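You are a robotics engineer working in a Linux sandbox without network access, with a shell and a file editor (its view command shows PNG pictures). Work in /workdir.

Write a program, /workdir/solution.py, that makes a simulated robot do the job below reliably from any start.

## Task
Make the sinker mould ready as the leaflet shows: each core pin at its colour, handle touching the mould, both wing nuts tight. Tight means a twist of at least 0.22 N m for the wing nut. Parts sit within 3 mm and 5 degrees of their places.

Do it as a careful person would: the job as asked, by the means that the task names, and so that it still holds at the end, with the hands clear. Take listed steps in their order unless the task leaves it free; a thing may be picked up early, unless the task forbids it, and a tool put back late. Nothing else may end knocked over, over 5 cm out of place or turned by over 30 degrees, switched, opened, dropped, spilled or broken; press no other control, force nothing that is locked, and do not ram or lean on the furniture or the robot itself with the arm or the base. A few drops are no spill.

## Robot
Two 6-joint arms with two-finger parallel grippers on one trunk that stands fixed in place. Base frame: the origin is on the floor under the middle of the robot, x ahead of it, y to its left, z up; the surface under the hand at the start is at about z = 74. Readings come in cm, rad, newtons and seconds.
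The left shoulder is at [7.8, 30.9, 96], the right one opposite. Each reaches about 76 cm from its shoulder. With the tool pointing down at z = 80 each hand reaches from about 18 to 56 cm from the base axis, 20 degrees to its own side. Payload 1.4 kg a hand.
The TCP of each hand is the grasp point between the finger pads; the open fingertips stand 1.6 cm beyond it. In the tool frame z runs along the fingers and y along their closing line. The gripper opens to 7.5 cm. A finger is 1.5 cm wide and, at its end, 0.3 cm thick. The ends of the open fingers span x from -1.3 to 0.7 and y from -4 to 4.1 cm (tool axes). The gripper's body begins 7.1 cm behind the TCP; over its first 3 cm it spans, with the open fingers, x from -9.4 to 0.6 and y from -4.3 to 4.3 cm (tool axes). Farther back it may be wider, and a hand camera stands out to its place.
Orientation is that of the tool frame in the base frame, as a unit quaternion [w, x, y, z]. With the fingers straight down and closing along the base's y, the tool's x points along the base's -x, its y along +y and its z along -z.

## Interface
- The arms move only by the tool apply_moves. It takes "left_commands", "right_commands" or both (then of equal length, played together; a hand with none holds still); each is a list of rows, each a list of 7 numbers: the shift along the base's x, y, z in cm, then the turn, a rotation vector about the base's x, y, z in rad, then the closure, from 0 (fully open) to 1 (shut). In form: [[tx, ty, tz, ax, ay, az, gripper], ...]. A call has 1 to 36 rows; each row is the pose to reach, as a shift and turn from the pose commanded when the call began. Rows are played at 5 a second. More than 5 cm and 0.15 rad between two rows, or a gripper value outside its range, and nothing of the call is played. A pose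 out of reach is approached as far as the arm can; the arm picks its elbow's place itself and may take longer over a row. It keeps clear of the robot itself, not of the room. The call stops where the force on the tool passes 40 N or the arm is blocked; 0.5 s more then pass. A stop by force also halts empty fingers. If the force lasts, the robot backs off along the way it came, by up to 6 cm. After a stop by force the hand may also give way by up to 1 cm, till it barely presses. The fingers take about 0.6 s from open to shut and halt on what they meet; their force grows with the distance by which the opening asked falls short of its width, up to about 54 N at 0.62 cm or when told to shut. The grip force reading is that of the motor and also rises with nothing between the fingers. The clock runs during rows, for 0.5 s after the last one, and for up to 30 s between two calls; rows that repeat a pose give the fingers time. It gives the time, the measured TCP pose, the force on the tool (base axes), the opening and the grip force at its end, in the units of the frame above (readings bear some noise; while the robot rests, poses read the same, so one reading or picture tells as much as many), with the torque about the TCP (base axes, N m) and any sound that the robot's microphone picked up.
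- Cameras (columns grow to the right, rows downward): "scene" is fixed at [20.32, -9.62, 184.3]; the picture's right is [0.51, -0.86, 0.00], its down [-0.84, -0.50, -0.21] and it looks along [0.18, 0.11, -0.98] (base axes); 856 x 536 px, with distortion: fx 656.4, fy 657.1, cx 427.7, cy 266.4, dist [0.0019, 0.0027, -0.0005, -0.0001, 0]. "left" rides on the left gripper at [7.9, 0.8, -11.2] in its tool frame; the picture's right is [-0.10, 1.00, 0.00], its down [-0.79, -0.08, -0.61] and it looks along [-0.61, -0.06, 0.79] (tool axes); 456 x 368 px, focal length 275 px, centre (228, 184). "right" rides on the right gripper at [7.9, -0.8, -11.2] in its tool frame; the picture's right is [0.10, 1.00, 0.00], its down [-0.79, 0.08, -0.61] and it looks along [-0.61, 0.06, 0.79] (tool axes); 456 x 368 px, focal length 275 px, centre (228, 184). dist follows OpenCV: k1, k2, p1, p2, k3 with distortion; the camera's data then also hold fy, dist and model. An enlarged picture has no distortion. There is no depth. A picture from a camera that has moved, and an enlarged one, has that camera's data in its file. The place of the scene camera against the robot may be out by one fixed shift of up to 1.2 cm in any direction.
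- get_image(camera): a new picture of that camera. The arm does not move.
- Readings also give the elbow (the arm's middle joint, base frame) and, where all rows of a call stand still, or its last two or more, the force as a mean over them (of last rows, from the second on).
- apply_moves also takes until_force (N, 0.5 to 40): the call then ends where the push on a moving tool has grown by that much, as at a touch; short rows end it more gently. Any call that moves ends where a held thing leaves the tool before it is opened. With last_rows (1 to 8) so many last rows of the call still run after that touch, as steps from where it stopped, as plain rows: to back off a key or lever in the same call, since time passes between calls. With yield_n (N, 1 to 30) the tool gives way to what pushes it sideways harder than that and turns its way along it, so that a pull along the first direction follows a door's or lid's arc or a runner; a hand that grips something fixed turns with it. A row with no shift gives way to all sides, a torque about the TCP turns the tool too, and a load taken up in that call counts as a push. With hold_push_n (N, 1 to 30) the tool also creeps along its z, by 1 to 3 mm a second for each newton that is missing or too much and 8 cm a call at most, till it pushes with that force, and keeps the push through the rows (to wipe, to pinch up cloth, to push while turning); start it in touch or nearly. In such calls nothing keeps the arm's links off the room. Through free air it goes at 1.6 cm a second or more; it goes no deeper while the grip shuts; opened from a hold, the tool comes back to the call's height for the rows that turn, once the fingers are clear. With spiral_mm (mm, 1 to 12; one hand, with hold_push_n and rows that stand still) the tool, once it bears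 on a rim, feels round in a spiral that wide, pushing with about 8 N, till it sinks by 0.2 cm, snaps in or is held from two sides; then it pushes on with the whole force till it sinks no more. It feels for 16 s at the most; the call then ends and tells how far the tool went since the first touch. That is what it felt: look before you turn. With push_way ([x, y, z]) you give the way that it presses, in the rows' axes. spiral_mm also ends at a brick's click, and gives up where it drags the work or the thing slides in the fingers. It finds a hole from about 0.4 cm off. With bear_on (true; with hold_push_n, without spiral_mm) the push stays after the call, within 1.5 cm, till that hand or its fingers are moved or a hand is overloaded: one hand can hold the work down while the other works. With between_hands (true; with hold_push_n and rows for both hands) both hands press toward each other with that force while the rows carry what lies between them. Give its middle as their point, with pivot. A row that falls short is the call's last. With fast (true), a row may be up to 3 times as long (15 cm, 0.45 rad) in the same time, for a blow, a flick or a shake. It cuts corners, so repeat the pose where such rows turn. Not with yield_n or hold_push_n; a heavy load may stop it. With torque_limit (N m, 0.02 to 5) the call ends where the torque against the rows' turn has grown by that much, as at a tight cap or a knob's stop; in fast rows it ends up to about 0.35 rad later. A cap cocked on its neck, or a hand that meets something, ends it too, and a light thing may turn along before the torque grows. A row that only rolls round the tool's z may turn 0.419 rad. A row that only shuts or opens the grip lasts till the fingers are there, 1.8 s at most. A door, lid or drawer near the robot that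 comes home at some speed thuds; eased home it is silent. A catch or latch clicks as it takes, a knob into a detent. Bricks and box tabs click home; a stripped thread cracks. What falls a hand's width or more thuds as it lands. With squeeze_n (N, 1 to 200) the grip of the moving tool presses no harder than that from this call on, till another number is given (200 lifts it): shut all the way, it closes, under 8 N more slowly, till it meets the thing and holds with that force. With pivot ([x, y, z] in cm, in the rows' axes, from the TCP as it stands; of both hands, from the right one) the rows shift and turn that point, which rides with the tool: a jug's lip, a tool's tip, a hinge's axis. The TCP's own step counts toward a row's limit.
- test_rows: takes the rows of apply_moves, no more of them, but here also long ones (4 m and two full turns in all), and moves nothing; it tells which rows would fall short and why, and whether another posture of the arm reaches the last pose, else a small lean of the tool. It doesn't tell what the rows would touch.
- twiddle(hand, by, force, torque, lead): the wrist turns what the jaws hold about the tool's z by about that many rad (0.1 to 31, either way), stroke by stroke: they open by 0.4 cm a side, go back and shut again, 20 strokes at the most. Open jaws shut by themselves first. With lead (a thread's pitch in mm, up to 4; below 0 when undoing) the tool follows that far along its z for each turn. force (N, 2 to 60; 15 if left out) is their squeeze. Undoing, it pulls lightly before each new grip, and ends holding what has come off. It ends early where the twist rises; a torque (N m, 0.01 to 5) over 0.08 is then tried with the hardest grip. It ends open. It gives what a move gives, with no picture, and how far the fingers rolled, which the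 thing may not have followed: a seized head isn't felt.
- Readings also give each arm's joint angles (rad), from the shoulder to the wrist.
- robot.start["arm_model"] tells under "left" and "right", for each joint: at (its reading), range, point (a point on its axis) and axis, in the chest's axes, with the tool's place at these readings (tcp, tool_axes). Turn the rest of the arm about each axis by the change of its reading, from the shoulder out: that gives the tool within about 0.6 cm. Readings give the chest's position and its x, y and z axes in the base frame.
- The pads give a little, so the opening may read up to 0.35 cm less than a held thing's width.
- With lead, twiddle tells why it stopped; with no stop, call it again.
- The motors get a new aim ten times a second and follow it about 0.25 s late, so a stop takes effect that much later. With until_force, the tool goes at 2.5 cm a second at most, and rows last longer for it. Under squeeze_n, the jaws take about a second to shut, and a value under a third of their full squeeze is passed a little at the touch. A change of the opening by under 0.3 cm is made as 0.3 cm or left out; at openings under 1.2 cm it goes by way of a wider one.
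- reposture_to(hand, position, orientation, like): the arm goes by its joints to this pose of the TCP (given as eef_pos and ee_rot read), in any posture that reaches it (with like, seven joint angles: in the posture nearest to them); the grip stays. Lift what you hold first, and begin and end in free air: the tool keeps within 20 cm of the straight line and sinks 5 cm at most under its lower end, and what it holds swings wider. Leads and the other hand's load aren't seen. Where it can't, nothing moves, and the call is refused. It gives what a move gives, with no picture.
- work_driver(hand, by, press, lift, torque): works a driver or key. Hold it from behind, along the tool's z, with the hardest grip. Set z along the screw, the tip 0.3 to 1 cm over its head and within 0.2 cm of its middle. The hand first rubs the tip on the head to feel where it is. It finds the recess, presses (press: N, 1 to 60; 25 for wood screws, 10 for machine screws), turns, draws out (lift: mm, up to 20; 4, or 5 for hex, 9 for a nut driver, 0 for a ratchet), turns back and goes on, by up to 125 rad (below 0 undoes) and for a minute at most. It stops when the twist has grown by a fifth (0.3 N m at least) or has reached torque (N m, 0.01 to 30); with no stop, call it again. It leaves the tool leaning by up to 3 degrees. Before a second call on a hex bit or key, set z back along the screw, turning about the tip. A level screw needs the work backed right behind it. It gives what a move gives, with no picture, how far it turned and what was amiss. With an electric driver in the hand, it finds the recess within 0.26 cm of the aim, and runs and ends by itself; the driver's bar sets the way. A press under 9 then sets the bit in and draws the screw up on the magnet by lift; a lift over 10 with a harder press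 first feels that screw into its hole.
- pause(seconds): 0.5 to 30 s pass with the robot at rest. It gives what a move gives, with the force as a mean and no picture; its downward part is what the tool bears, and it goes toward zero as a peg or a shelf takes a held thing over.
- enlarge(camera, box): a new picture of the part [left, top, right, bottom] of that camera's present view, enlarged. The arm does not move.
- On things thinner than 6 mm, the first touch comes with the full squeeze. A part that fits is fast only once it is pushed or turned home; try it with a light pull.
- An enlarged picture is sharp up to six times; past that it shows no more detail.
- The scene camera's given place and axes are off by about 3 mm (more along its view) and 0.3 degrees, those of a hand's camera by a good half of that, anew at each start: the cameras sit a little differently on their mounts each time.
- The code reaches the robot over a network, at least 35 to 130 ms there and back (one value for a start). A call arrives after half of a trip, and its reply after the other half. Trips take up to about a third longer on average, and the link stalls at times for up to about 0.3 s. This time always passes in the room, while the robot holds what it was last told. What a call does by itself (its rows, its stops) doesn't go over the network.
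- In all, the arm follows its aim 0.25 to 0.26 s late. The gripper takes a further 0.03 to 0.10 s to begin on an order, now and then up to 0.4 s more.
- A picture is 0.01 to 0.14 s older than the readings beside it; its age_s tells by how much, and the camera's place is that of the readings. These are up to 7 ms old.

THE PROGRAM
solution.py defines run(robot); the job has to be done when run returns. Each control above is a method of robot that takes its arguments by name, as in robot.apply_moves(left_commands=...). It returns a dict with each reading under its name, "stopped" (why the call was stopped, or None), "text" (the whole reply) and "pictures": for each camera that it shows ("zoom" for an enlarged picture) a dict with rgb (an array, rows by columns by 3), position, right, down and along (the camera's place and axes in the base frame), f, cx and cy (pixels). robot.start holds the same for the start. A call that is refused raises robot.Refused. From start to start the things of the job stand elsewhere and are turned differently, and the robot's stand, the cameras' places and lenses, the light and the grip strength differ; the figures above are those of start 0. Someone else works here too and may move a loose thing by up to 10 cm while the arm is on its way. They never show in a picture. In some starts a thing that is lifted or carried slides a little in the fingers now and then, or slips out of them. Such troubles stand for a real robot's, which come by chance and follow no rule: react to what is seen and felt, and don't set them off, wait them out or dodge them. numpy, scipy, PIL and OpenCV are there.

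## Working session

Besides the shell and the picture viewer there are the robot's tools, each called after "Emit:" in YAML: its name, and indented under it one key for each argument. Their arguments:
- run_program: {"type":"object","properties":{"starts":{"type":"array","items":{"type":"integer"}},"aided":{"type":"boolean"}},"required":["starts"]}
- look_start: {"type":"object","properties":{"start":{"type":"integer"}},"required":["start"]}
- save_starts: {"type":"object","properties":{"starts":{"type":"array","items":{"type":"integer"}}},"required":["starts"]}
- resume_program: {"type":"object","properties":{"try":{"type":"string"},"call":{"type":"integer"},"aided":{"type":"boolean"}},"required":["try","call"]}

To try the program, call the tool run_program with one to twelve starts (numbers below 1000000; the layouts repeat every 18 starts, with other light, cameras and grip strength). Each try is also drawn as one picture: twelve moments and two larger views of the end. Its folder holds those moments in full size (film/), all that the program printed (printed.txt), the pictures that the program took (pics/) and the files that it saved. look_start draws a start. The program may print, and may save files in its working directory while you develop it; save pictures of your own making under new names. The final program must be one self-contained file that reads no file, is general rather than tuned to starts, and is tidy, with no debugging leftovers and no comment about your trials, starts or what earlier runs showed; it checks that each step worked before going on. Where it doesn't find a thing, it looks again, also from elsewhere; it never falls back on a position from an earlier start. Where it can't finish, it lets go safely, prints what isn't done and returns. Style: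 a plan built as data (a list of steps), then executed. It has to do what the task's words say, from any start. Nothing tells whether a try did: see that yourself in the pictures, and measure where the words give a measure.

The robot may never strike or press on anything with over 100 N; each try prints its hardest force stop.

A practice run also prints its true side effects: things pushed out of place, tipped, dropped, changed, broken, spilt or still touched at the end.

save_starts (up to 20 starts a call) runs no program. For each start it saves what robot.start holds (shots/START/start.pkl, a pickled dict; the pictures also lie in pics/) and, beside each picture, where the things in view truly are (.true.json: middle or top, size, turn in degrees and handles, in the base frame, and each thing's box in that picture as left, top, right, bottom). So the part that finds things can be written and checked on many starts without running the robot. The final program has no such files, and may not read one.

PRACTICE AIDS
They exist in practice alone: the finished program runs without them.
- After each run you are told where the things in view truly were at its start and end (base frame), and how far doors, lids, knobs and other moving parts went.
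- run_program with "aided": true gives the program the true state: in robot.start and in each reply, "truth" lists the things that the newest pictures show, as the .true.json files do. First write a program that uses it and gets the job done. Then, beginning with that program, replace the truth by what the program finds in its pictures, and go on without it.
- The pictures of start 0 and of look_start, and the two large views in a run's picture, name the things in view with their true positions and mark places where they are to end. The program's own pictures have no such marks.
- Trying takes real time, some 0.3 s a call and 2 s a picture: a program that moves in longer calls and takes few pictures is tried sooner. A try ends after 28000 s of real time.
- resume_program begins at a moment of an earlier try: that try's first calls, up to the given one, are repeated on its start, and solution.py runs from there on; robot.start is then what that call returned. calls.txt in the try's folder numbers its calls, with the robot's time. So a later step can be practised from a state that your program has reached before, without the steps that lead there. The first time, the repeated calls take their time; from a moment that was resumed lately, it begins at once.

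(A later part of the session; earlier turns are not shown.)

```bash
cd /workdir/dev; cat p30_vision.py p40_shapes.py
```

```text
# ---------------------------------------------------------------- model-based vision

# What an edge looks like from outside to inside, over the channels red, green, blue, yellowness, colourfulness.
ANY, BRIGHT, DARK = np.zeros(5), vec(0.6, 0.6, 0.6, 0, 0), vec(-0.6, -0.6, -0.6, 0, 0)
BRASS, GREY, COLOUR = vec(0, 0, 0, 1, 0), vec(0, 0, 0.5, -1, -0.5), vec(0, 0, 0, 0, 1)


class Solid:
    """A convex piece. With a look, its outline counts as an edge of the shape."""

    def __init__(self, points, look=None):
        self.points, self.look = np.asarray(points, float), look
        self.planes = np.unique(np.round(ConvexHull(self.points).equations, 4), axis=0)
        self.middle = (self.points.max(0) + self.points.min(0)) / 2
        self.radius = np.linalg.norm(self.points - self.middle, axis=1).max()

    def blocks(self, eye, ray, far, grow):
        """Which of the rays from the eye enter the piece before they are `far` long."""
        to = self.middle - eye
        hit = to @ to - (ray @ to) ** 2 < (self.radius + abs(grow)) ** 2
        if hit.any():
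            rate = ray[hit] @ self.planes[:, :3].T
            t = (grow - self.planes[:, 3] - self.planes[:, :3] @ eye) / np.where(abs(rate) < 1e-9, 1e-9, rate)
            enter, leave = np.where(rate < 0, t, -1e9).max(1), np.where(rate >= 0, t, 1e9).min(1)
            hit[hit] = (enter < leave) & (enter < far[hit]) & (leave > 0)
        return hit

    def distance(self, P):
        """A lower bound of the points' distances from the piece, below 0 inside it."""
        return (P @ self.planes[:, :3].T + self.planes[:, 3]).max(-1)


def box(x, y, z, look=None):
    return Solid([(a, b, c) for a in x for b in y for c in z], look)


def turned(profile, at=(0, 0, 0), axis=EZ, look=None, n=32):
    """A body of revolution from (height, radius) pairs."""
    R = turn_between(EZ, axis)
    angles = np.arange(n) * 2 * math.pi / n
    return Solid([at + R @ vec(r * math.cos(a), r * math.sin(a), h) for h, r in profile for a in angles], look)


def line(a, b, faces, inward=(0, 0, 0), look=ANY, weight=1.0, step=0.3):
    """Edge samples as rows: point, tangent, the normals of two faces, the inward side, look, weight."""
    a, b = np.array(a, float), np.array(b, float)
    n = max(2, round(norm(b - a) / step))
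    return [np.r_[a + (b - a) * (i + 0.5) / n, unit(b - a), faces[0], faces[-1], inward, look, weight] for i in range(n)]


def ring(middle, r, look=ANY, weight=1.0, n=20, normal=EZ, long=None):
    rows = []
    for a in (np.arange(n) + 0.5) * 2 * math.pi / n:
        c, s = math.cos(a), math.sin(a)
        if long is None or abs(c) > 0.5:
            out, along = vec(r * c, (long or r) * s, 0), vec(-r * s, (long or r) * c, 0)
            rows.append(np.r_[middle + out, unit(along), normal, normal, -out, look, weight])
    return rows


class Shape:
    """A rigid thing: convex pieces, and edges marked on them."""

    def __init__(self, solids, marks=()):
        self.solids, self.marks = solids, np.array(marks).reshape(-1, 21)
        self.points = np.vstack([s.points for s in solids])
        self.radius = np.linalg.norm(self.points, axis=1).max()

    def blocks(self, T, eye, P, grow):
        ray = (P - eye) @ T[:3, :3]
        far, eye = np.linalg.norm(ray, axis=1), apply(inv(T), eye)
        return np.any([s.blocks(eye, ray / far[:, None], far - 0.05, grow) for s in self.solids], axis=0)

    def distances(self, T, P, limit=2.0):
        """The points' distances from the shape, up to a limit."""
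        P, result = apply(inv(T), P), np.full(len(P), limit)
        for s in self.solids:
            near = ((P - s.middle) ** 2).sum(1) < (s.radius + limit) ** 2
            if near.any():
                result[near] = np.minimum(result[near], s.distance(P[near]))
        return result


class View:
    """A picture, with the camera's frame in whatever frame the fit is made."""

    def __init__(self, picture, camera):
        self.rgb, self.f, self.centre = picture['rgb'], picture['f'], vec(picture['cx'], picture['cy'])
        self.camera = camera
        self.size = vec(*self.rgb.shape[1::-1])
        c = cv2.GaussianBlur(self.rgb.astype(np.float32), (0, 0), 0.8)
        r, g, b = cv2.split(c)
        wood = float(np.clip(np.median((g[::8, ::8] + 1) / (b[::8, ::8] + 1)), 1.3, 2.0))
        self.channels = [r, g, b, 1.5 * (g - wood * b), np.maximum(np.maximum(r, g), b) - np.minimum(np.minimum(r, g), b)]

    def moved(self, camera):
        other = copy.copy(self)
        other.camera = camera
        return other

    def project(self, P):
        X = apply(inv(self.camera), P)
        return self.centre + self.f * X[..., :2] / np.maximum(X[..., 2:], 0.1)

    def ray(self, pixel):
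        pixel = np.asarray(pixel, float)
        return np.concatenate([(pixel - self.centre) / self.f, np.ones(pixel.shape[:-1] + (1,))], -1) @ self.camera[:3, :3].T

    def on_level(self, pixel, z):
        ray, eye = self.ray(pixel), self.camera[:3, 3]
        return eye + ray * (z - eye[2]) / np.minimum(ray[..., 2:], -1e-3)

    def inside(self, pixel, margin=3):
        return ((pixel > margin) & (pixel < self.size - margin)).all(-1)

    def feature(self, look):
        return sum(float(w) * c for w, c in zip(look, self.channels))

    def sample(self, pixel):
        """The channels at an array (a, b, 2) of picture points."""
        at = (pixel - 0.5).astype(np.float32)
        return np.stack([cv2.remap(c, at, None, cv2.INTER_LINEAR, borderMode=cv2.BORDER_REPLICATE) for c in self.channels], -1)


def outline(view, solid, T, spacing=4.0):
    """Points on a convex piece's outline, with the picture's inward normals there."""
    u = view.project(apply(T, solid.points))
    hull = cv2.convexHull(u.astype(np.float32), returnPoints=False).ravel()
    hull = np.r_[hull, hull[0]]
    side = np.diff(u[hull], axis=0)
    run = np.r_[0, np.cumsum(np.linalg.norm(side, axis=1) + 1e-9)]
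    count = int(np.clip(run[-1] / spacing, 12, 140))
    s = (np.arange(count) + 0.5) * run[-1] / count
    i = np.searchsorted(run, s) - 1
    t = ((s - run[i]) / (run[i + 1] - run[i]))[:, None]
    return solid.points[hull[i]] * (1 - t) + solid.points[hull[i + 1]] * t, unit(side[i])[:, ::-1] * (-1, 1)


def edges(view, shape, T, others=()):
    """The shape's edge points that show: in its own frame, with picture normals, looks and weights."""
    eye = view.camera[:3, 3]
    own_eye = apply(inv(T), eye)
    found = [np.zeros((0, 11))]
    if len(shape.marks):
        M = shape.marks
        back = unit(own_eye - M[:, :3])
        M = M[np.maximum((back * M[:, 6:9]).sum(1), (back * M[:, 9:12]).sum(1)) > 0.12]
        M = M[~shape.blocks(T, eye, apply(T, M[:, :3]), -0.06)]
        u, along, inward = (view.project(apply(T, M[:, :3] + 0.01 * d)) for d in (0, M[:, 3:6], M[:, 12:15]))
        n = unit(along - u)[:, ::-1] * (1, -1)
        found.append(np.c_[M[:, :3], n * np.where((n * (inward - u)).sum(1) < 0, -1, 1)[:, None], M[:, 15:]])
    for solid in shape.solids:
        if solid.look is not None:
            P, n = outline(view, solid, T)
            free = np.ones(len(P), bool)
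            for other in shape.solids:
                if other is not solid:
                    far = np.linalg.norm(P - own_eye, axis=1) + (1e3 if other.look is solid.look else 0.05)
                    free &= ~other.blocks(own_eye, unit(P - own_eye), far, 0.02)
            found.append(np.c_[P, n, np.tile(solid.look, (len(P), 1)), np.ones(len(P))][free])
    E = np.vstack(found)
    E = E[view.inside(view.project(apply(T, E[:, :3])))]
    for other, frame_of_other in others:
        E = E[~other.blocks(frame_of_other, eye, apply(T, E[:, :3]), 0.07)]
    return E


def contrast(slope, look):
    """How strongly the slopes (point, step, channel) show edges of the points' looks."""
    signed = np.maximum((slope * look[:, None]).sum(-1), 0)
    return np.where(look.any(1)[:, None], signed, np.linalg.norm(slope[..., :3], axis=-1))


def seek(view, u, n, look, reach):
    """For each edge point, the offset along its normal to the best edge within reach, and that edge's strength."""
    step = max(0.5, reach / 12)
    k = np.arange(-reach - 2 * step, reach + 2.01 * step, step)
    along = n[:, ::-1] * (1, -1)
    profile = sum(view.sample(u[:, None] + k[None, :, None] * n[:, None] + j * along[:, None]) for j in (-1.5, 0, 1.5)) / 3
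    m = contrast(profile[:, 2:] - profile[:, :-2], look) / math.sqrt(2 * step)
    k = k[2:-2]
    a, b, c = m[:, :-2], m[:, 1:-1], m[:, 2:]
    score = (b > a) * (b >= c) * b * np.exp(-0.5 * (k / (0.7 * reach)) ** 2)
    best = np.arange(len(u)), score.argmax(1)
    a, b, c = a[best], b[best], c[best]
    return k[best[1]] + step * np.clip(0.5 * (a - c) / np.minimum(a - 2 * b + c, -1e-6), -0.5, 0.5), b * (score[best] > 0)


def motion(view, T, E):
    """How far each edge point moves along its normal, in pixels, for a nudge of T."""
    P = apply(T, E[:, :3])
    X = apply(inv(view.camera), P)
    g = np.c_[E[:, 3:5], -(E[:, 3:5] * X[:, :2]).sum(1) / X[:, 2]] * (view.f / X[:, 2:]) @ view.camera[:3, :3].T
    return np.c_[g, np.cross(P - T[:3, 3], g)]


Fit = namedtuple('Fit', 'T quality count information pull')


def fit(views, shape, T, spread, others=(), reaches=(8, 5, 3, 2, 2), start=None, bloom=0.01):
    """Fits the shape's pose to the views. spread is the covariance of the nudge from T that is thought likely,
    and bloom the pixels by which the shape may look too large or too small all round.

    quality is the share of the edge points that found an edge where they belong; information and pull are the
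    normal equations of the pictures alone, for a nudge of the fitted pose."""
    prior, expected = np.linalg.inv(spread), T
    T = T if start is None else start
    for reach in reaches:
        seen = []
        for view in views:
            E = edges(view, shape, T, others)
            if len(E):
                u = view.project(apply(T, E[:, :3]))
                offset, strength = seek(view, u, E[:, 3:5], E[:, 5:10], reach)
                seen.append((view, E, u + offset[:, None] * E[:, 3:5], strength))
        if not seen:
            return Fit(expected, 0.0, 0, np.zeros((6, 6)), np.zeros(6))
        strength = np.concatenate([s[3] for s in seen])
        weight = np.concatenate([s[1][:, 10] for s in seen])
        outward = np.concatenate([((m - view.project(T[:3, 3])) * E[:, 3:5]).sum(1) for view, E, m, _ in seen])
        outward = outward / max(abs(outward).max(), 1)
        for _ in range(4):
            r = np.concatenate([((m - view.project(apply(T, E[:, :3]))) * E[:, 3:5]).sum(1) for view, E, m, _ in seen])
            J = np.vstack([motion(view, T, E) for view, E, _, _ in seen])
            w = weight * np.minimum(strength / 12, 1) / (1 + (r / (0.35 * reach)) ** 2) ** 2 * min(1, 150 / len(r))
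            K = np.c_[J, bloom * np.ones(len(r)), 10 * bloom * outward, r]
            N = K.T @ (K * w[:, None])
            N = N - N[:, 6:8] @ np.linalg.solve(N[6:8, 6:8] + np.eye(2), N[6:8])
            H, g = N[:6, :6], N[:6, 8]
            step = np.linalg.solve(H + prior, g + prior @ gap(expected, T))
            T, g = nudge(T, step), g - H @ step
    good = (abs(r) < 0.5 * reaches[-1]) & (strength > 4)
    return Fit(T, float(weight @ good / weight.sum()), int(good.sum()), H, g)


def spread_of(shift, turn, R=np.eye(3)):
    """Covariance of a nudge from its standard deviations (cm, degrees) along the axes R."""
    S = np.zeros((6, 6))
    S[:3, :3] = R[:3, :3] @ np.diag(np.ones(3) * np.square(shift)) @ R[:3, :3].T
    S[3:, 3:] = R[:3, :3] @ np.diag(np.ones(3) * np.square(np.radians(turn))) @ R[:3, :3].T
    return S


def slide(view, shape, T, reach, others=(), step=1.0):
    """The pose, shifted across the view by up to reach pixels, at which the shape's edges match best, and a score."""
    E = edges(view, shape, T, others)
    if len(E) < 8:
        return T, 0.0
    E = E[np.linspace(0, len(E) - 1, min(len(E), 120)).astype(int)]
    u = view.project(apply(T, E[:, :3]))
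    k = np.arange(-reach, reach + 0.01, step)
    grid = np.stack(np.meshgrid(k, k), -1).reshape(-1, 2)
    at, across = u[:, None] + grid, E[:, None, 3:5] * max(1.0, 0.75 * step)
    score = E[:, 10] @ np.minimum(contrast(view.sample(at + across) - view.sample(at - across), E[:, 5:10]), 30) / E[:, 10].sum()
    best = (score * (1 - 0.1 * (grid ** 2).sum(1) / reach ** 2)).argmax()
    depth = apply(inv(view.camera), apply(T, E[:, :3]))[:, 2].mean()
    return nudge(T, np.r_[view.camera[:3, :2] @ grid[best] * depth / view.f, 0, 0, 0]), float(score[best])
# ---------------------------------------------------------------- the things (cm)
# Boards and mould: x along the length to the robot's right, y away from the robot, z up.

TABLE, BOARD, BLOCK = 74.0, 1.2, 3.0
GROOVES = (np.arange(6) - 2.5) * 3.0
HOLES = {side: vec(-9.8 * s, 1.6, 0) for side, s in SIDE.items()}
STUDS = {side: vec(-11.4 * s, -0.6, 0) for side, s in SIDE.items()}
STUD_TOP, TOP_THICK, WASHER_THICK = 3.3, 1.4, 0.4
SHAFTS = {'red': 0.115, 'yellow': 0.16, 'blue': 0.21}
ORANGE = vec(0.7, -0.2, -0.7, 0, 0)


def label_place(i):
    return vec(GROOVES[i], -6.8, -2.18)


def make_mould():
    """The origin is the middle of the block's upper face."""
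    solids = [box((-12.8, 12.8), (-2.8, 2.8), (-2.2, 0)), box((-14, 14), (-7.8, 3.4), (-BLOCK, -2.2)),
              box((-8.97, 8.97), (-5.19, -4.21), (-2.2, -0.83))]
    marks = line((-13.7, -7.75, -2.33), (13.7, -7.75, -2.33), [EZ], weight=0.3)
    marks += line((-12.7, -2.8, -2.18), (12.7, -2.8, -2.18), [-EY], weight=0.3)
    for y in (-5.19, -4.21):
        marks += line((-8.9, y, -0.83), (8.9, y, -0.83), [EZ], weight=0.3, step=0.45)
    for side, s in (('left', -1), ('right', 1)):
        solids.append(turned([(0, 0.4), (STUD_TOP - 0.2, 0.4), (STUD_TOP, 0.29)], STUDS[side], n=16))
        marks += line((12.8 * s, -2.8, 0), (12.8 * s, 2.8, 0), [EZ, s * EX], -s * EX, BRIGHT, step=0.2)
        marks += line((12.8 * s, -2.8, -0.1), (12.8 * s, -2.8, -2.1), [-EY, s * EX])
        marks += line((14 * s, -7.4, -2.33), (14 * s, 2.9, -2.33), [EZ], weight=0.3)
        marks += ring(HOLES[side], 0.516, DARK, n=24) + ring(STUDS[side] + STUD_TOP * EZ, 0.29, weight=0.5, n=16)
        for a, b in zip([-12.8, *(GROOVES + 0.5)], [*(GROOVES - 0.5), 12.8]):
            marks += line((a, 2.8 * s, 0), (b, 2.8 * s, 0), [EZ, s * EY], -s * EY, BRIGHT, step=0.25)
        for i in range(6):
            at = label_place(i)
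            marks += line(at + (1.28 * s, -0.5, 0), at + (1.28 * s, 0.5, 0), [EZ], -s * EX, COLOUR, step=0.2)
            marks += line(at + (-1, 0.745 * s, 0), at + (1, 0.745 * s, 0), [EZ], -s * EY, COLOUR, step=0.25)
    return Shape(solids, marks)


def make_top():
    """The origin is the middle of the lower face."""
    h, marks = TOP_THICK, line((-12.8, -2.8, 0), (12.8, -2.8, 0), [-EY], weight=0.5)
    for side, s in (('left', -1), ('right', 1)):
        marks += line((12.8 * s, -2.8, h), (12.8 * s, 2.8, h), [EZ, s * EX], step=0.2)
        marks += line((12.8 * s, -2.8, 0), (12.8 * s, 2.8, 0), [s * EX], weight=0.5)
        marks += line((-12.8, 2.8 * s, h), (12.8, 2.8 * s, h), [EZ, s * EY])
        marks += line((12.8 * s, -2.8, 0.1), (12.8 * s, -2.8, h - 0.1), [-EY, s * EX], step=0.2)
        marks += ring(HOLES[side] + h * EZ, 0.537) + ring(STUDS[side] + h * EZ, 0.467)
        marks += line((9 * s, -2.8, 0.68), (9 * s, -2.8, 1.1), [-EY], -s * EX, ORANGE, step=0.1)
        marks += line((-8.8, -2.8, 0.89 + 0.31 * s), (8.8, -2.8, 0.89 + 0.31 * s), [-EY], -s * EZ, ORANGE)
    for x in GROOVES:
        marks += ring(vec(x, 0, h), 0.67, weight=0.5)
    return Shape([box((-12.8, 12.8), (-2.8, 2.8), (0, h))], marks)


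def make_board(x, y, free):
    """A board whose edges show up to y = free."""
    marks = []
    for s in (-1, 1):
        marks += line((x * s, -y, 1.12), (x * s, free, 1.12), [EZ], -s * EX, BRIGHT, step=0.3)
        if s * y <= free:
            marks += line((-x, y * s, 1.12), (x, y * s, 1.12), [EZ], -s * EY, BRIGHT, step=0.4)
    return [box((-x, x), (-y, y), (0, BOARD))], marks


SLOTS = [frame(((i - 2.5) * 3.6, -2.9, 2.85), turn_between(EZ, EY)) for i in range(6)]
HOLDERS = [vec(x, 7.2, BOARD) for x in (-4, 4)]
WASHER_PEGS = [vec(x, -4.5, 2.1) for x in (-10, -5)]
TOP_REST = frame((0, 4.5, 2.2))


def make_pin_board():
    solids, marks = make_board(12, 9.5, 9.5)
    for y0, y1, z, slot in ((0.9, 1.5, 3.0, 0.3), (-5.72, -5.12, 2.5, 0.85)):
        for i in range(7):
            a, b = max(-10.8, (i - 3.5) * 3.6 + slot), min(10.8, (i - 2.5) * 3.6 - slot)
            solids.append(box((a, b), (y0, y1), (BOARD, z)))
            marks += line((a, y0, z), (b, y0, z), [EZ], weight=0.5) + line((a, y1, z), (b, y1, z), [EZ], weight=0.5)
    for at in HOLDERS:
        solids.append(turned([(0, 1.1), (0.78, 1.1)], at, n=16))
        marks += ring(at + 0.78 * EZ, 1.09, weight=0.5) + ring(at + 0.78 * EZ, 0.555)
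    return Shape(solids, marks)


def make_clamp_board():
    solids, marks = make_board(13.5, 8.5, 3)
    solids += [turned([(BOARD, 0.35), (top, 0.35)], vec(x, -4.5, 0), n=8) for x, top in ((-10, 2.4), (-5, 2.4), (2, 1.95), (9.5, 1.95))]
    solids += [box((x - 0.5, x + 0.5), (1.0, 8.0), (BOARD, 2.2)) for x in (-6, 6)]
    return Shape(solids, marks)


def make_pin(r):
    """The origin is the handle's shoulder, and z runs along the shaft."""
    return Shape([turned([(-3.1, 0.47), (-2.8, 0.72), (-0.2, 0.72), (0, 0.52)], look=COLOUR, n=24),
                  turned([(0, r), (6.0, r), (6.3, 0.7 * r)], look=GREY, n=12)])


def make_nut():
    """The origin is the middle of the lower face, and x runs along the wings."""
    wing = [(0.7, 0.25), (1.14, 0.25), (1.96, 1.04), (2.06, 1.27), (1.95, 1.72), (1.76, 1.9), (1.53, 1.88), (0.7, 1.1)]
    hub = turned([(0, 0.8), (0.04, 0.83), (1.04, 0.83), (1.08, 0.8)], look=BRASS)
    wings = [Solid([(s * x, y, z) for x, z in wing for y in (-0.16, 0.16)], BRASS) for s in (-1, 1)]
    return Shape([hub] + wings, ring(1.08 * EZ, 0.43, n=24) + ring(0 * EZ, 0.46, n=24, normal=-EZ))


FINGER = np.array([(1.6, -0.62, 0.275), (-1.14, -2.65, 0.75), (-5.5, -4.7, 2.5), (-7.1, -5.6, 2.6)])  # z, back edge, thickness
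FINGER_FRONT = 0.61


@functools.lru_cache(64)
def make_gripper(width):
    """Fingers and body in the tool frame."""
    solids = [box((-9.4, 0.6), (-6.5, 6.5), (-13, -6.4))]
    for s in (-1, 1):
        cuts = [[(x, s * (width / 2 + y), z) for x in (back, FINGER_FRONT) for y in (0, thick)] for z, back, thick in FINGER]
        solids += [Solid(cuts[0] + cuts[1], DARK), Solid(cuts[1] + cuts[2], DARK), Solid(cuts[2] + cuts[3])]
    return Shape(solids)


@functools.lru_cache(64)
def gripper_skin(width):
    """Points all over the hand, its camera and wrist, each with the extra room that it wants."""
    points = []
    for z in np.r_[np.arange(1.6, -1.2, -0.25), np.arange(-1.5, -7, -0.6)]:
        back, thick = (np.interp(-z, -FINGER[:, 0], FINGER[:, i]) for i in (1, 2))
        for x in np.linspace(back, FINGER_FRONT, int((FINGER_FRONT - back) / (0.25 if z > -1.2 else 0.6)) + 2):
            points += [(x, s * (width / 2 + y), z, 0) for s in (-1, 1) for y in (0, thick)]
    for xs, ys, zs in (((-9.4, 0.6), (-5.5, 5.5), (-10, -7.1)), ((6.6, 9.2), (-2, 2), (-12.7, -9.9)), ((-9, 0), (-4, 4), (-26, -14))):
        points += [(x, y, z, 0.5) for x in np.linspace(*xs, 6) for y in np.linspace(*ys, 6) for z in zs]
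    return np.array(points)


MOULD, TOP, PIN_BOARD, CLAMP_BOARD, NUT = make_mould(), make_top(), make_pin_board(), make_clamp_board(), make_nut()
PINS = {colour: make_pin(r) for colour, r in SHAFTS.items()}
DOWEL = Shape([turned([(-1.4, 0.41), (-1.17, 0.5), (1.17, 0.5), (1.4, 0.41)], look=BRASS)],
              ring(1.4 * EZ, 0.41, weight=0.7) + ring(-1.4 * EZ, 0.41, weight=0.7, normal=-EZ))
WASHER = Shape([turned([(-0.2, 1.04), (-0.14, 1.1), (0.14, 1.1), (0.2, 1.04)])],
               [row for s in (-1, 1) for r, z, n in ((0.44, 0.2, 28), (1.07, 0.17, 64)) for row in ring(s * z * EZ, r, n=n, normal=s * EZ)])
```

```bash
cd /workdir/dev; cat p50_cell.py p60_find.py
```

```text
# ---------------------------------------------------------------- arms and their calibration

LOWEST = np.radians([-100, -60, -70, -130, -80, -114])
HIGHEST = np.radians([100, 100, 80, -8, 80, 114])
STIFFNESS = vec(80, 80, 80, 10, 10, 10)
FRICTION = np.radians([0.9, 1.75, 1.0, 0.72, 0.85, 0.68])
PULSE_GAIN = vec(1.0, 0.9, 0.65, 0.62, 0.65, 0.61)
PULSE_SCATTER = np.radians([0.08, 0.15, 0.2, 0.12, 0.07, 0.08])
BACKLASH = np.radians([0.15, 0.04, 0, 0.08, 0.15, 0.18])
SAG = np.radians([0, 0.07, 0.2, 0.4, 0, 0])
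WANDER = rad(0.06)
JAWS = 7.5


class Trouble(Exception):
    """A step did not come off."""


class Stopped(Trouble):
    """The robot ended a move early."""


class Belief:
    """A Kalman filter over the errors of both arms and the places of the fixtures."""

    def __init__(self):
        self.x, self.P = np.zeros(0), np.zeros((0, 0))

    def add(self, values, sigma):
        n = len(self.x)
        self.x, self.P = np.r_[self.x, values], np.pad(self.P, (0, len(values)))
        self.P[n:, n:] = np.diag(np.square(sigma))
        return slice(n, len(self.x))

    def fade(self, part, keep, sigma):
        self.x[part] *= keep
        self.P[part] *= keep
        self.P[:, part] *= keep
        self.loosen(part, sigma * math.sqrt(1 - keep ** 2))

    def loosen(self, part, sigma):
        self.P[part, part] += np.eye(part.stop - part.start) * np.square(sigma)

    def update(self, model, fitted):
        """model() gives where a thing should appear and how that moves with the state; fitted is where it did."""
        soften = np.linalg.inv(np.eye(6) + fitted.information @ spread_of(0.012, 0.04))
        H, pull, before = soften @ fitted.information, soften @ fitted.pull, self.x.copy()
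        for _ in range(3):
            T, A = model()
            gain = self.P @ A.T @ np.linalg.inv(np.eye(6) + H @ A @ self.P @ A.T)
            self.x = before + gain @ (H @ (gap(fitted.T, T) + A @ (self.x - before)) + pull)
        P = self.P - gain @ H @ A @ self.P
        self.P = (P + P.T) / 2


def carried(offset):
    """Takes the nudge of a frame to that of a frame fixed to it at this offset."""
    A = np.eye(6)
    A[:3, 3:] = np.cross(np.eye(3), offset).T
    return A


def turned_by(R):
    return np.kron(np.eye(2), R[:3, :3])


class Arm:
    def __init__(self, robot, belief, hand):
        self.robot, self.belief, self.hand = robot, belief, hand
        self.offset = belief.add(np.zeros(6), np.full(6, rad(2.2)))
        self.sag = belief.add(SAG, 0.4 * SAG + 1e-6)
        self.local = belief.add(np.zeros(6), np.full(6, WANDER))
        self.mount = belief.add(np.zeros(6), [0.18] * 3 + [rad(0.3)] * 3)
        self.closure, self.payload, self.slack = 0.0, 0.0, np.zeros(6)
        self.threshold, self.drag = np.array([FRICTION, FRICTION]), 0.7 * np.array([FRICTION, FRICTION])
        self.q = self.aim = None
        self.read(robot.start)
        picture = robot.start['pictures'][hand]
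        U, _, V = np.linalg.svd(np.array([picture['right'], picture['down'], picture['along']]).T)
        self.lens = inv(forward(hand, self.q)[0]) @ frame(picture['position'], U @ V)

    # What the readings say.

    def read(self, reply):
        hand, s = self.hand, SIDE[self.hand]
        j, (w, x, y, z) = reply[hand + '_joint angles'], reply[hand + '_ee_rot']
        q = vec(-s * j[0], j[1], j[3] - math.pi / 2, j[4] - math.pi / 2, s * (j[5] - math.pi / 2), -s * j[6])
        T = frame(reply[hand + '_eef_pos'], Rotation.from_quat([x, y, z, w]).as_matrix())
        J, weight = jacobian(hand, q), 1 / np.repeat([0.005, 0.0008], 3) ** 2
        q = q + np.linalg.solve(J.T @ (J * weight[:, None]) + np.eye(6) / 0.0004 ** 2, J.T @ (weight * gap(T, forward(hand, q)[0])))
        if self.q is not None:
            step = q - self.q
            self.slack = np.clip(self.slack - step, -BACKLASH, BACKLASH)
            self.belief.fade(self.local, math.exp(-math.sqrt(norm(step) / 0.2)), WANDER)
            self.belief.loosen(self.offset, rad(0.02) * math.sqrt(norm(step)))
        self.q, self.width, self.load = q, reply[hand + '_gripper_width'], gravity(hand, q, self.payload)
        self.force, self.torque, self.reply = vec(*reply[hand + '_force']), vec(*reply[hand + '_wrist_torque']), reply
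        return reply

    def error(self, load=None):
        x = self.belief.x
        return x[self.offset] + x[self.sag] * (self.load if load is None else load) + x[self.local]

    def tool(self):
        """Where the tool truly is."""
        return forward(self.hand, self.q + self.error() + self.slack)[0]

    def joints_for(self, T):
        """The joint readings at which the tool truly is at T."""
        q = inverse(self.hand, T)[0]
        return q - self.error(gravity(self.hand, q, self.payload))

    def eye(self):
        """The camera in the tool frame."""
        return nudge(self.lens, self.belief.x[self.mount])

    def camera(self):
        return self.tool() @ self.eye()

    def camera_slope(self):
        """The camera's frame, and its nudge for a change of the belief."""
        tool, A = self.tool(), np.zeros((6, len(self.belief.x)))
        camera = tool @ self.eye()
        J = carried(camera[:3, 3] - tool[:3, 3]) @ jacobian(self.hand, self.q + self.error())
        A[:, self.offset], A[:, self.sag], A[:, self.local], A[:, self.mount] = J, J * self.load, J, turned_by(tool)
        return camera, A

    # Pictures.

    def picture(self):
        self.wide = View(self.robot.get_image(camera=self.hand)['pictures'][self.hand], self.camera())
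        return self.wide

    def zoom(self, at, size):
        """An enlarged picture that spans size cm round a point."""
        view = self.wide.moved(self.camera())
        half = view.size * np.clip(size * view.f / norm(at - view.camera[:3, 3]) / view.size[1], 1 / 6, 0.8) / 2
        middle = np.clip(view.project(at), half, view.size - half)
        reply = self.robot.enlarge(camera=self.hand, box=[int(round(v)) for v in (*(middle - half), *(middle + half))])
        return View(reply['pictures']['zoom'], self.camera())

    def gripper(self):
        return make_gripper(round(self.width, 2)), self.tool()

    def check_mount(self, view):
        """Corrects the camera's place on the hand from where the fingers show."""
        shape, eye = self.gripper()[0], self.eye()
        view = view.moved(eye)

        def model():
            A = np.zeros((6, len(self.belief.x)))
            A[:, self.mount] = -carried(-eye[:3, 3])
            return eye @ inv(self.eye()), A

        A = model()[1]
        fitted = fit([view], shape, np.eye(4), A @ self.belief.P @ A.T + spread_of(0.02, 0.05), start=slide(view, shape, np.eye(4), 8)[0])
        if fitted.quality > 0.6:
            self.belief.update(model, fitted._replace(information=fitted.information / 4, pull=fitted.pull / 4))

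    # Motion.

    def offset_for(self, force, torque=(0, 0, 0), q=None):
        """How far the joints are aimed past their places for the tool to exert a force (N) and a torque (N m)."""
        return jacobian(self.hand, self.q if q is None else q).T @ np.r_[np.asarray(force) / 100, torque] / STIFFNESS

    def holding(self, q):
        """The aim that leaves the joints at rest at q."""
        return q + self.offset_for(EZ * 9.81 * self.payload, q=q) if self.payload else q

    def order(self, control, **arguments):
        try:
            return self.read(control(**arguments))
        except self.robot.Refused as refusal:
            raise Trouble('the robot refused a move: %s' % refusal) from None

    def resync(self):
        """Sets the robot's commanded pose, which can't be read, to a known one. The hand must be in free air."""
        aim = np.clip(self.holding(self.q), LOWEST, HIGHEST)
        T = forward(self.hand, aim)[0]
        x, y, z, w = Rotation.from_matrix(T[:3, :3]).as_quat()
        self.order(self.robot.reposture_to, hand=self.hand, position=T[:3, 3].tolist(), orientation=[w, x, y, z])
        self.aim = aim

    def aim_here(self):
        """Takes the strain off the joints."""
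        self.play([self.holding(self.q)])

    def spaced(self, path, shift, turn):
        """The joint angles that follow the path's first, with more put between where a step is longer than so."""
        steps = []
        for a, b in zip(path, path[1:]):
            way = gap(forward(self.hand, b)[0], forward(self.hand, a)[0])
            n = int(max(norm(way[:3]) / shift, norm(way[3:]) / turn, abs(b - a).max() / turn)) + 1
            steps += [a + (b - a) * (i + 1) / n for i in range(n)]
        return steps

    def play(self, aims, **options):
        """Plays joint aims as rows. After a stop the commanded pose is taken to be where the arm is."""
        aims = self.spaced([self.aim, *aims], *((4.5, 0.14) if options else (14, 0.42)))
        for first in range(0, len(aims), 36):
            origin, part = forward(self.hand, self.aim)[0], aims[first:first + 36]
            rows = [[*gap(forward(self.hand, aim)[0], origin).tolist(), float(self.closure)] for aim in part]
            reply = self.order(self.robot.apply_moves, **{self.hand + '_commands': rows}, fast=not options, **options)
            self.aim = self.q if reply['stopped'] else part[-1]
            if reply['stopped']:
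                raise Stopped(reply['stopped'])

    def follow(self, path, free=True, **options):
        """Goes through joint angles, leading each joint by its friction, which it learns while it is free."""
        aims, last = [], self.q
        for q in path:
            pace = np.clip((q - last) / rad(0.25), -1, 1)
            way = (pace > 0).astype(int)
            aims.append(self.holding(q) + pace * self.drag[way, range(6)])
            last = q
        self.play(aims + [aims[-1]] * 2 + [self.holding(last)], **options)
        if free:
            self.drag[way, range(6)] += 0.3 * pace * np.clip(last - self.q, -rad(0.6), rad(0.6))
            self.drag = np.clip(self.drag, 0, 1.5 * FRICTION)

    def line_to(self, T, pace=1.2, free=True):
        """A straight move of the tool."""
        start = self.tool()
        way = gap(T, start)
        n = int(max(norm(way[:3]) / pace, norm(way[3:]) / (0.05 * pace))) + 1
        self.follow([self.joints_for(nudge(start, way * (i + 1) / n)) for i in range(n)], free)

    def swing_to(self, *frames):
        """A move by the joints through these tool frames."""
        path = [self.q] + self.spaced([self.q] + [self.joints_for(T) for T in frames], 3.5, 0.13)
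        self.follow(path[1:-1] + [0.3 * path[-2] + 0.7 * path[-1], path[-1]])

    def pulse(self, step):
        """Makes the joints slip by small steps, and learns how much of a push that takes."""
        before, moving, way = self.q, abs(step) > 1e-6, (step > 0).astype(int)
        push = np.sign(step) * (self.threshold[way, range(6)] + np.minimum(abs(step) / PULSE_GAIN, abs(step) + rad(0.8)))
        self.play([self.holding(before) + push * moving] * 2 + [self.holding(before + step)])
        short = np.clip((step - (self.q - before)) * np.sign(step), -rad(0.4), rad(0.4))
        self.threshold[way, range(6)] += 0.35 * short * moving
        self.threshold = np.clip(self.threshold, 0.45 * FRICTION, 1.6 * FRICTION)

    def descent(self, point):
        """The way a point of the tool goes when the shoulder alone lowers the arm."""
        tool, axes = forward(self.hand, self.q + self.error())
        return unit(np.cross(axes[1][1], apply(tool, point) - axes[1][0]))

    def settle(self, T, point=(0, 0, 0), across=0.1, along=0.2, turn=1.5, way=EZ, tries=8):
        """Pulses till a point of the tool is where T puts it, within tolerances across and along a way (cm) and in
        its turn (degrees). Tells how many pulses that took."""
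        scale = np.diag(1 / np.r_[across, across, along, np.ones(3) * np.radians(turn)])
        scale[:3, :3] = scale[:3, :3] @ turn_between(way, EZ * np.sign(way[2]))
        for attempt in range(tries + 1):
            tool = self.tool()
            miss = scale @ np.r_[apply(T, point) - apply(tool, point), gap(T, tool)[3:]]
            if max(norm(miss[:2]), abs(miss[2:]).max()) < 1 or attempt == tries:
                return attempt
            J = scale @ carried(tool[:3, :3] @ vec(*point)) @ jacobian(self.hand, self.q + self.error())
            size, options = (J ** 2).sum(0), []
            for use in itertools.product((0, 1), repeat=6):
                K = J * use
                step = np.linalg.solve(K.T @ K + np.diag(0.002 * size + 100), K.T @ miss)
                scatter = size @ (use * (PULSE_SCATTER + 0.1 * abs(step)) ** 2)
                options.append((norm(miss - K @ step) ** 2 + scatter + 1e3 * (not any(use)), step))
            step = min(options, key=lambda option: option[0])[1]
            self.pulse(step + (np.sign(step) * BACKLASH + self.slack) * (abs(step) > 1e-6))

    def feel(self, force, sweep=0.0):
        """Bears down lightly (N), while the wrist wiggles round by up to sweep degrees."""
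        base, push = self.holding(self.q), self.offset_for(-EZ * force)
        aims = [base + push * t + vec(0, self.drag[1, 1], 0, 0, 0, 0) for t in (0.3, 0.6, 1, 1)]
        for k in range(24 if sweep else 0):
            way = vec(0, 0, 0, math.cos(k * math.pi / 3), math.sin(k * math.pi / 3), 0)
            aims.append(aims[3] + way * rad(sweep) * min(1, k / 12, (24 - k) / 6) + np.clip(3 * way, -1, 1) * self.drag.mean(0))
        self.play(aims + [aims[3]] * 2)

    def push(self, force, torque=(0, 0, 0)):
        """Builds up a force (N) and a torque (N m) with the tool."""
        base, push = self.holding(self.q), self.offset_for(force, torque)
        base = base + np.sign(push) * self.drag.mean(0) * (abs(push) > rad(0.1))
        self.play([base + push * t for t in (0.2, 0.4, 0.6, 0.8, 1, 1, 1)])

    def grip(self, width):
        self.closure = float(np.clip(1 - width / JAWS, 0, 1))
        self.play([self.aim] * 3)
# ---------------------------------------------------------------- finding things

TABLE_COLOUR, WOOD, STEEL, SLATE = (110, 75, 55), (195, 160, 105), (150, 150, 150), (55, 62, 68)


def patch(x, y, z, colour, step=1.6):
    xs, ys = (np.linspace(a, b, max(1, round((b - a) / step))) for a, b in (x, y))
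    return [(a, b, z, *colour) for a in xs for b in ys]


def surround(x, y, z):
    """Table top round a rectangle."""
    return sum((patch(a, b, z, TABLE_COLOUR) for a, b in ((x, (y[0], y[0])), (x, (y[1], y[1])), ((x[0], x[0]), y), ((x[1], x[1]), y))), [])


def rim(x, y, z, colour):
    return [(*p[:3], *colour) for p in surround(x, y, z)]


SKETCHES = {
    'mould': patch((-11.5, 11.5), (-1.8, 1.8), 0, STEEL) + patch((-13, 13), (-5, -5), -2, SLATE) + surround((-15.5, 15.5), (-9.5, 6.5), -3)
    + patch((-13, -10), (-7, -6), -2.2, SLATE, 0.7) + patch((10, 13), (-7, -6), -2.2, SLATE, 0.7),
    'pin board': rim((-11, 11), (-8.5, 8.5), BOARD, WOOD) + patch((-9, 9), (4.5, 5), BOARD, WOOD) + surround((-13.3, 13.3), (-11, 11.5), 0),
    'clamp board': patch((-12.5, 12.5), (-7.5, -1), BOARD, WOOD, 2.2) + patch((-11.8, 11.8), (2.7, 6.3), 3.6, STEEL)
    + surround((-15, 15), (-10, 12), 0),
    'top': patch((-11.8, 11.8), (-1.8, 1.8), TOP_THICK, STEEL) + surround((-14.5, 14.5), (-4.8, 4.8), TOP_THICK)}


def tone(rgb):
    """Brightness and two hues, on scales that the light does not change."""
    r, g, b = np.moveaxis(np.log(np.asarray(rgb, np.float32) + 12), -1, 0)
    return np.stack([0.5 * g, b - r, g - r], -1)


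def sketch_search(view, hidden, sketch, z, taken=(), swing=40):
    """The score and the likeliest place of a large thing on the table, by a sketch of its colours.

    It is not near one of the frames that are taken, and is turned from square by up to swing degrees."""
    sketch, step = np.array(sketch, float), 0.8
    xs, ys = np.arange(14, 94, step), np.arange(-80, 80, step)
    want, layers, margin = tone(sketch[:, 3:]), {}, 24
    want -= want.mean(0)
    for level in np.unique(sketch[:, 2]):
        u = view.project(np.stack(np.broadcast_arrays(xs[:, None], ys, z + level), -1))
        shown = view.inside(u) * (cv2.remap(hidden, u.astype(np.float32), None, cv2.INTER_NEAREST) == 0)
        seen = tone(cv2.blur(view.sample(u)[..., :3], (2, 2))) * shown[..., None]
        layers[level] = np.dstack([seen, (seen ** 2).sum(-1), shown]).astype(np.float32)
    found, room = [], 1
    for T in taken:
        room = room * (np.hypot(xs[margin:-margin, None] - T[0, 3], ys[margin:-margin] - T[1, 3]) > 18)
    for yaw in np.radians(np.arange(-swing, swing + 1, 4) - 90):
        cells = np.round(apply(flat(0, 0, 0, yaw), sketch[:, :3])[:, :2] / step).astype(int) + margin
        total = both = 0
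        for (i, j), level, colour in zip(cells, sketch[:, 2], want):
            part = layers[level][i:len(xs) - 2 * margin + i, j:len(ys) - 2 * margin + j]
            total, both = total + part, both + np.dstack([part[..., :3] @ colour, part[..., 4:] * colour])
        n = np.maximum(total[..., 4], 1)
        together = both[..., 0] - (total[..., :3] * both[..., 1:]).sum(-1) / n
        score = (2 * together - 0.6 * (total[..., 3] - (total[..., :3] ** 2).sum(-1) / n)) / (want ** 2).sum() * room
        i, j = np.unravel_index(score.argmax(), score.shape)
        found.append((float(score[i, j]), flat(xs[i + margin], ys[j + margin], z, yaw)))
    return max(found, key=lambda f: f[0])


def silhouette(view, shape, T, scale=1.0):
    """A mask of where the shape shows."""
    mask = np.zeros((view.size[::-1] * scale).astype(int), np.uint8)
    for solid in shape.solids:
        X = apply(inv(view.camera) @ T, solid.points)
        u = np.clip(view.centre + view.f * X[:, :2] / np.maximum(X[:, 2:], 0.3), -1e4, 1e4)
        cv2.fillConvexPoly(mask, cv2.convexHull(np.int32((u * scale - 0.5) * 8)), 1, cv2.LINE_8, 3)
    return mask


class Fixture:
    """Something that stands flat on the table, and whose place is part of the belief."""

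    def __init__(self, belief, name, shape, z):
        self.belief, self.name, self.shape, self.z, self.found = belief, name, shape, z, False
        self.place = belief.add(np.zeros(3), [20, 20, 0.5])

    @property
    def T(self):
        x, y, yaw = self.belief.x[self.place]
        return flat(x, y, self.z, yaw)

    def forget(self, T):
        """Starts afresh from a rough place."""
        self.belief.fade(self.place, 0, vec(10, 10, 0.3))
        self.belief.x[self.place] = T[0, 3], T[1, 3], yaw_of(T)

    def appearance(self, arm, assumed):
        """Where it should appear to the arm's camera, if that is drawn at an assumed frame; and its slope."""
        camera, A = arm.camera_slope()
        T, shift = self.T, assumed @ inv(camera)
        A = -carried(T[:3, 3] - camera[:3, 3]) @ A
        A[[0, 1, 5], range(self.place.start, self.place.stop)] = 1
        return shift @ T, turned_by(shift) @ A

    def doubt(self, arm, point):
        """How unsure the camera's pose against this fixture is, as the spread of a thing at a point."""
        T, A = self.appearance(arm, arm.camera())
        A = carried(point - T[:3, 3]) @ A
        return A @ self.belief.P @ A.T + spread_of(0.04, 0.2)

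    def measure(self, arm, views, others):
        """The best fit in pictures that the arm took from where it is, or None. The search widens while the fit is poor."""
        camera = arm.camera()
        views = [view.moved(camera) for view in views]
        T, A = self.appearance(arm, camera)
        spread = A @ self.belief.P @ A.T + spread_of(0.03, 0.1)
        E = edges(views[0], self.shape, T, others)
        if len(E) < 40:
            return None

        def search(reach, turn, spread):
            start = slide(views[0], self.shape, T @ flat(0, 0, 0, rad(turn)), reach, others, max(1.0, reach / 16))[0]
            start = fit(views[:1], self.shape, T, spread, others, (8, 6, 4, 3), start).T
            return fit(views, self.shape, T, spread, others, (4, 3, 2), start)

        J = motion(views[0], T, E)
        doubt = math.sqrt(((J @ spread) * J).sum(1).mean())
        best = fit(views, self.shape, T, spread, others, (4, 3, 2)) if doubt < 2 else None
        if best is None or best.quality < 0.7:
            second = search(np.clip(3 * doubt, 8, 24), 0, spread + spread_of(0.1, 0.2))
            best = second if best is None or second.quality > best.quality + 0.03 else best
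        if (doubt > 4 or best.quality < 0.65) and len(E) > 120:
            wide = [search(reach, turn, spread + spread_of(2, 3)) for reach in (24, 64) for turn in (0, 5, -5)]
            best = max([best] + [f for f in wide if f.quality > 0.85], key=lambda f: f.count * f.quality)
        return best if best.quality > (0.8 if doubt > 4 else 0.55) else None

    def accept(self, arm, fitted):
        """Takes a fit into the belief, which gives way if the fit is far from all that it held likely."""
        camera = arm.camera()
        T, A = self.appearance(arm, camera)
        miss, spread = gap(fitted.T, T), A @ self.belief.P @ A.T + spread_of(0.12, 0.4)
        if miss @ np.linalg.solve(np.eye(6) + fitted.information @ spread, fitted.information @ miss) > 30:
            self.belief.loosen(arm.offset, rad(1.5))
            self.belief.loosen(self.place, vec(norm(miss[:3]), norm(miss[:3]), norm(miss[3:])))
        self.belief.update(lambda: self.appearance(arm, camera), fitted)
        self.found = True


def spots(view, hidden, look):
    """Small patches of a look, as (strength, pixel)."""
    feature = np.clip(view.feature(look) + 60, 0, 255)
    feature = cv2.GaussianBlur(feature, (0, 0), 1.2) - np.maximum(cv2.medianBlur(feature.astype(np.uint8), 31), 60)
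    peaks = np.argwhere((feature >= cv2.dilate(feature, np.ones((13, 13)))) & (feature > 24) & (hidden == 0))
    return [(float(feature[i, j]), vec(j + 0.5, i + 0.5)) for i, j in peaks]


def rings(view, hidden):
    """Grey rings of a washer's size, as (strength, pixel)."""
    found, step, margin = [], 0.18, 8
    for z in (TABLE + 1.2, TABLE + 4.2):
        pixels = view.project(np.stack(np.broadcast_arrays(np.arange(20, 82, step)[:, None], np.arange(-70, 70, step), z), -1))
        shown = view.inside(pixels) & (cv2.remap(hidden, pixels.astype(np.float32), None, cv2.INTER_NEAREST) == 0)
        colours = tone(view.sample(pixels)[..., :3])
        slopes, score = np.gradient(colours, axis=(0, 1)), 0
        for angle in np.arange(16) * math.pi / 8:
            c, s = math.cos(angle), math.sin(angle)
            across, along = (np.linalg.norm(slopes[0] * a + slopes[1] * b, axis=-1) for a, b in ((c, s), (-s, c)))
            edge = np.clip((across - along) / 0.03, -0.5, 1) * shown
            for r, layer in ((1.08, edge), (0.44, 0.5 * edge), (0.76, np.clip(2 * colours[..., 1] + 0.4, -1, 0))):
                score = score + np.roll(layer, (-round(c * r / step), -round(s * r / step)), (0, 1)) / 16
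        peaks = np.argwhere((score >= cv2.dilate(score, np.ones((2 * margin, 2 * margin)))) & (score > 0.7))
        found += [(float(score[i, j]) ** 6, pixels[i, j]) for i, j in peaks]
    return found


def match(view, shape, look, poses, reach):
    """(score, pose) for each pose, shifted across the view by up to reach cm to where the shape suits best."""
    eye = view.camera[:3, 3]
    depth = float((poses[0][:3, 3] - eye) @ view.camera[:3, 2])
    if look is ANY:
        return [slide(view, shape, T, reach * view.f / depth, step=2.0)[::-1] for T in poses]
    scale = min(1.0, 9 * depth / view.f)
    pad = int(9 * reach)
    feature = cv2.resize(view.feature(look), tuple((view.size * scale).astype(int)), interpolation=cv2.INTER_AREA)
    low = float(np.median(feature))
    feature = np.pad(np.clip(feature - low, 0, 0.6 * (feature.max() - low)), pad)
    ranked = []
    for T in poses:
        mask = silhouette(view, shape, T, scale)
        if mask.any():
            x, y, w, h = cv2.boundingRect(cv2.dilate(mask, np.ones((9, 9))))
            window = feature[y:y + h + 2 * pad, x:x + w + 2 * pad]
            covered = cv2.matchTemplate(window, mask[y:y + h, x:x + w].astype(np.float32), cv2.TM_CCORR)
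            _, score, _, (i, j) = cv2.minMaxLoc(covered)
            shift = view.camera[:3, :2] @ vec(i - pad, j - pad) * depth / view.f / scale
            ranked.append((score / math.sqrt(mask.sum()), frame(T[:3, 3] + shift, T)))
    return sorted(ranked, key=lambda r: -r[0])


def paint_at(view, points):
    """The colour that most of these points have, or None."""
    pixels = view.project(points)
    r, g, b = view.sample(pixels[None])[0, :, :3].T + 8
    votes = {'blue': b > 1.35 * r, 'red': r > 2 * g, 'yellow': (g > 2.1 * b) & (r < 1.6 * g)}
    colour = max(votes, key=lambda name: votes[name].sum())
    return colour if (votes[colour] & view.inside(pixels)).mean() > 0.3 else None
```

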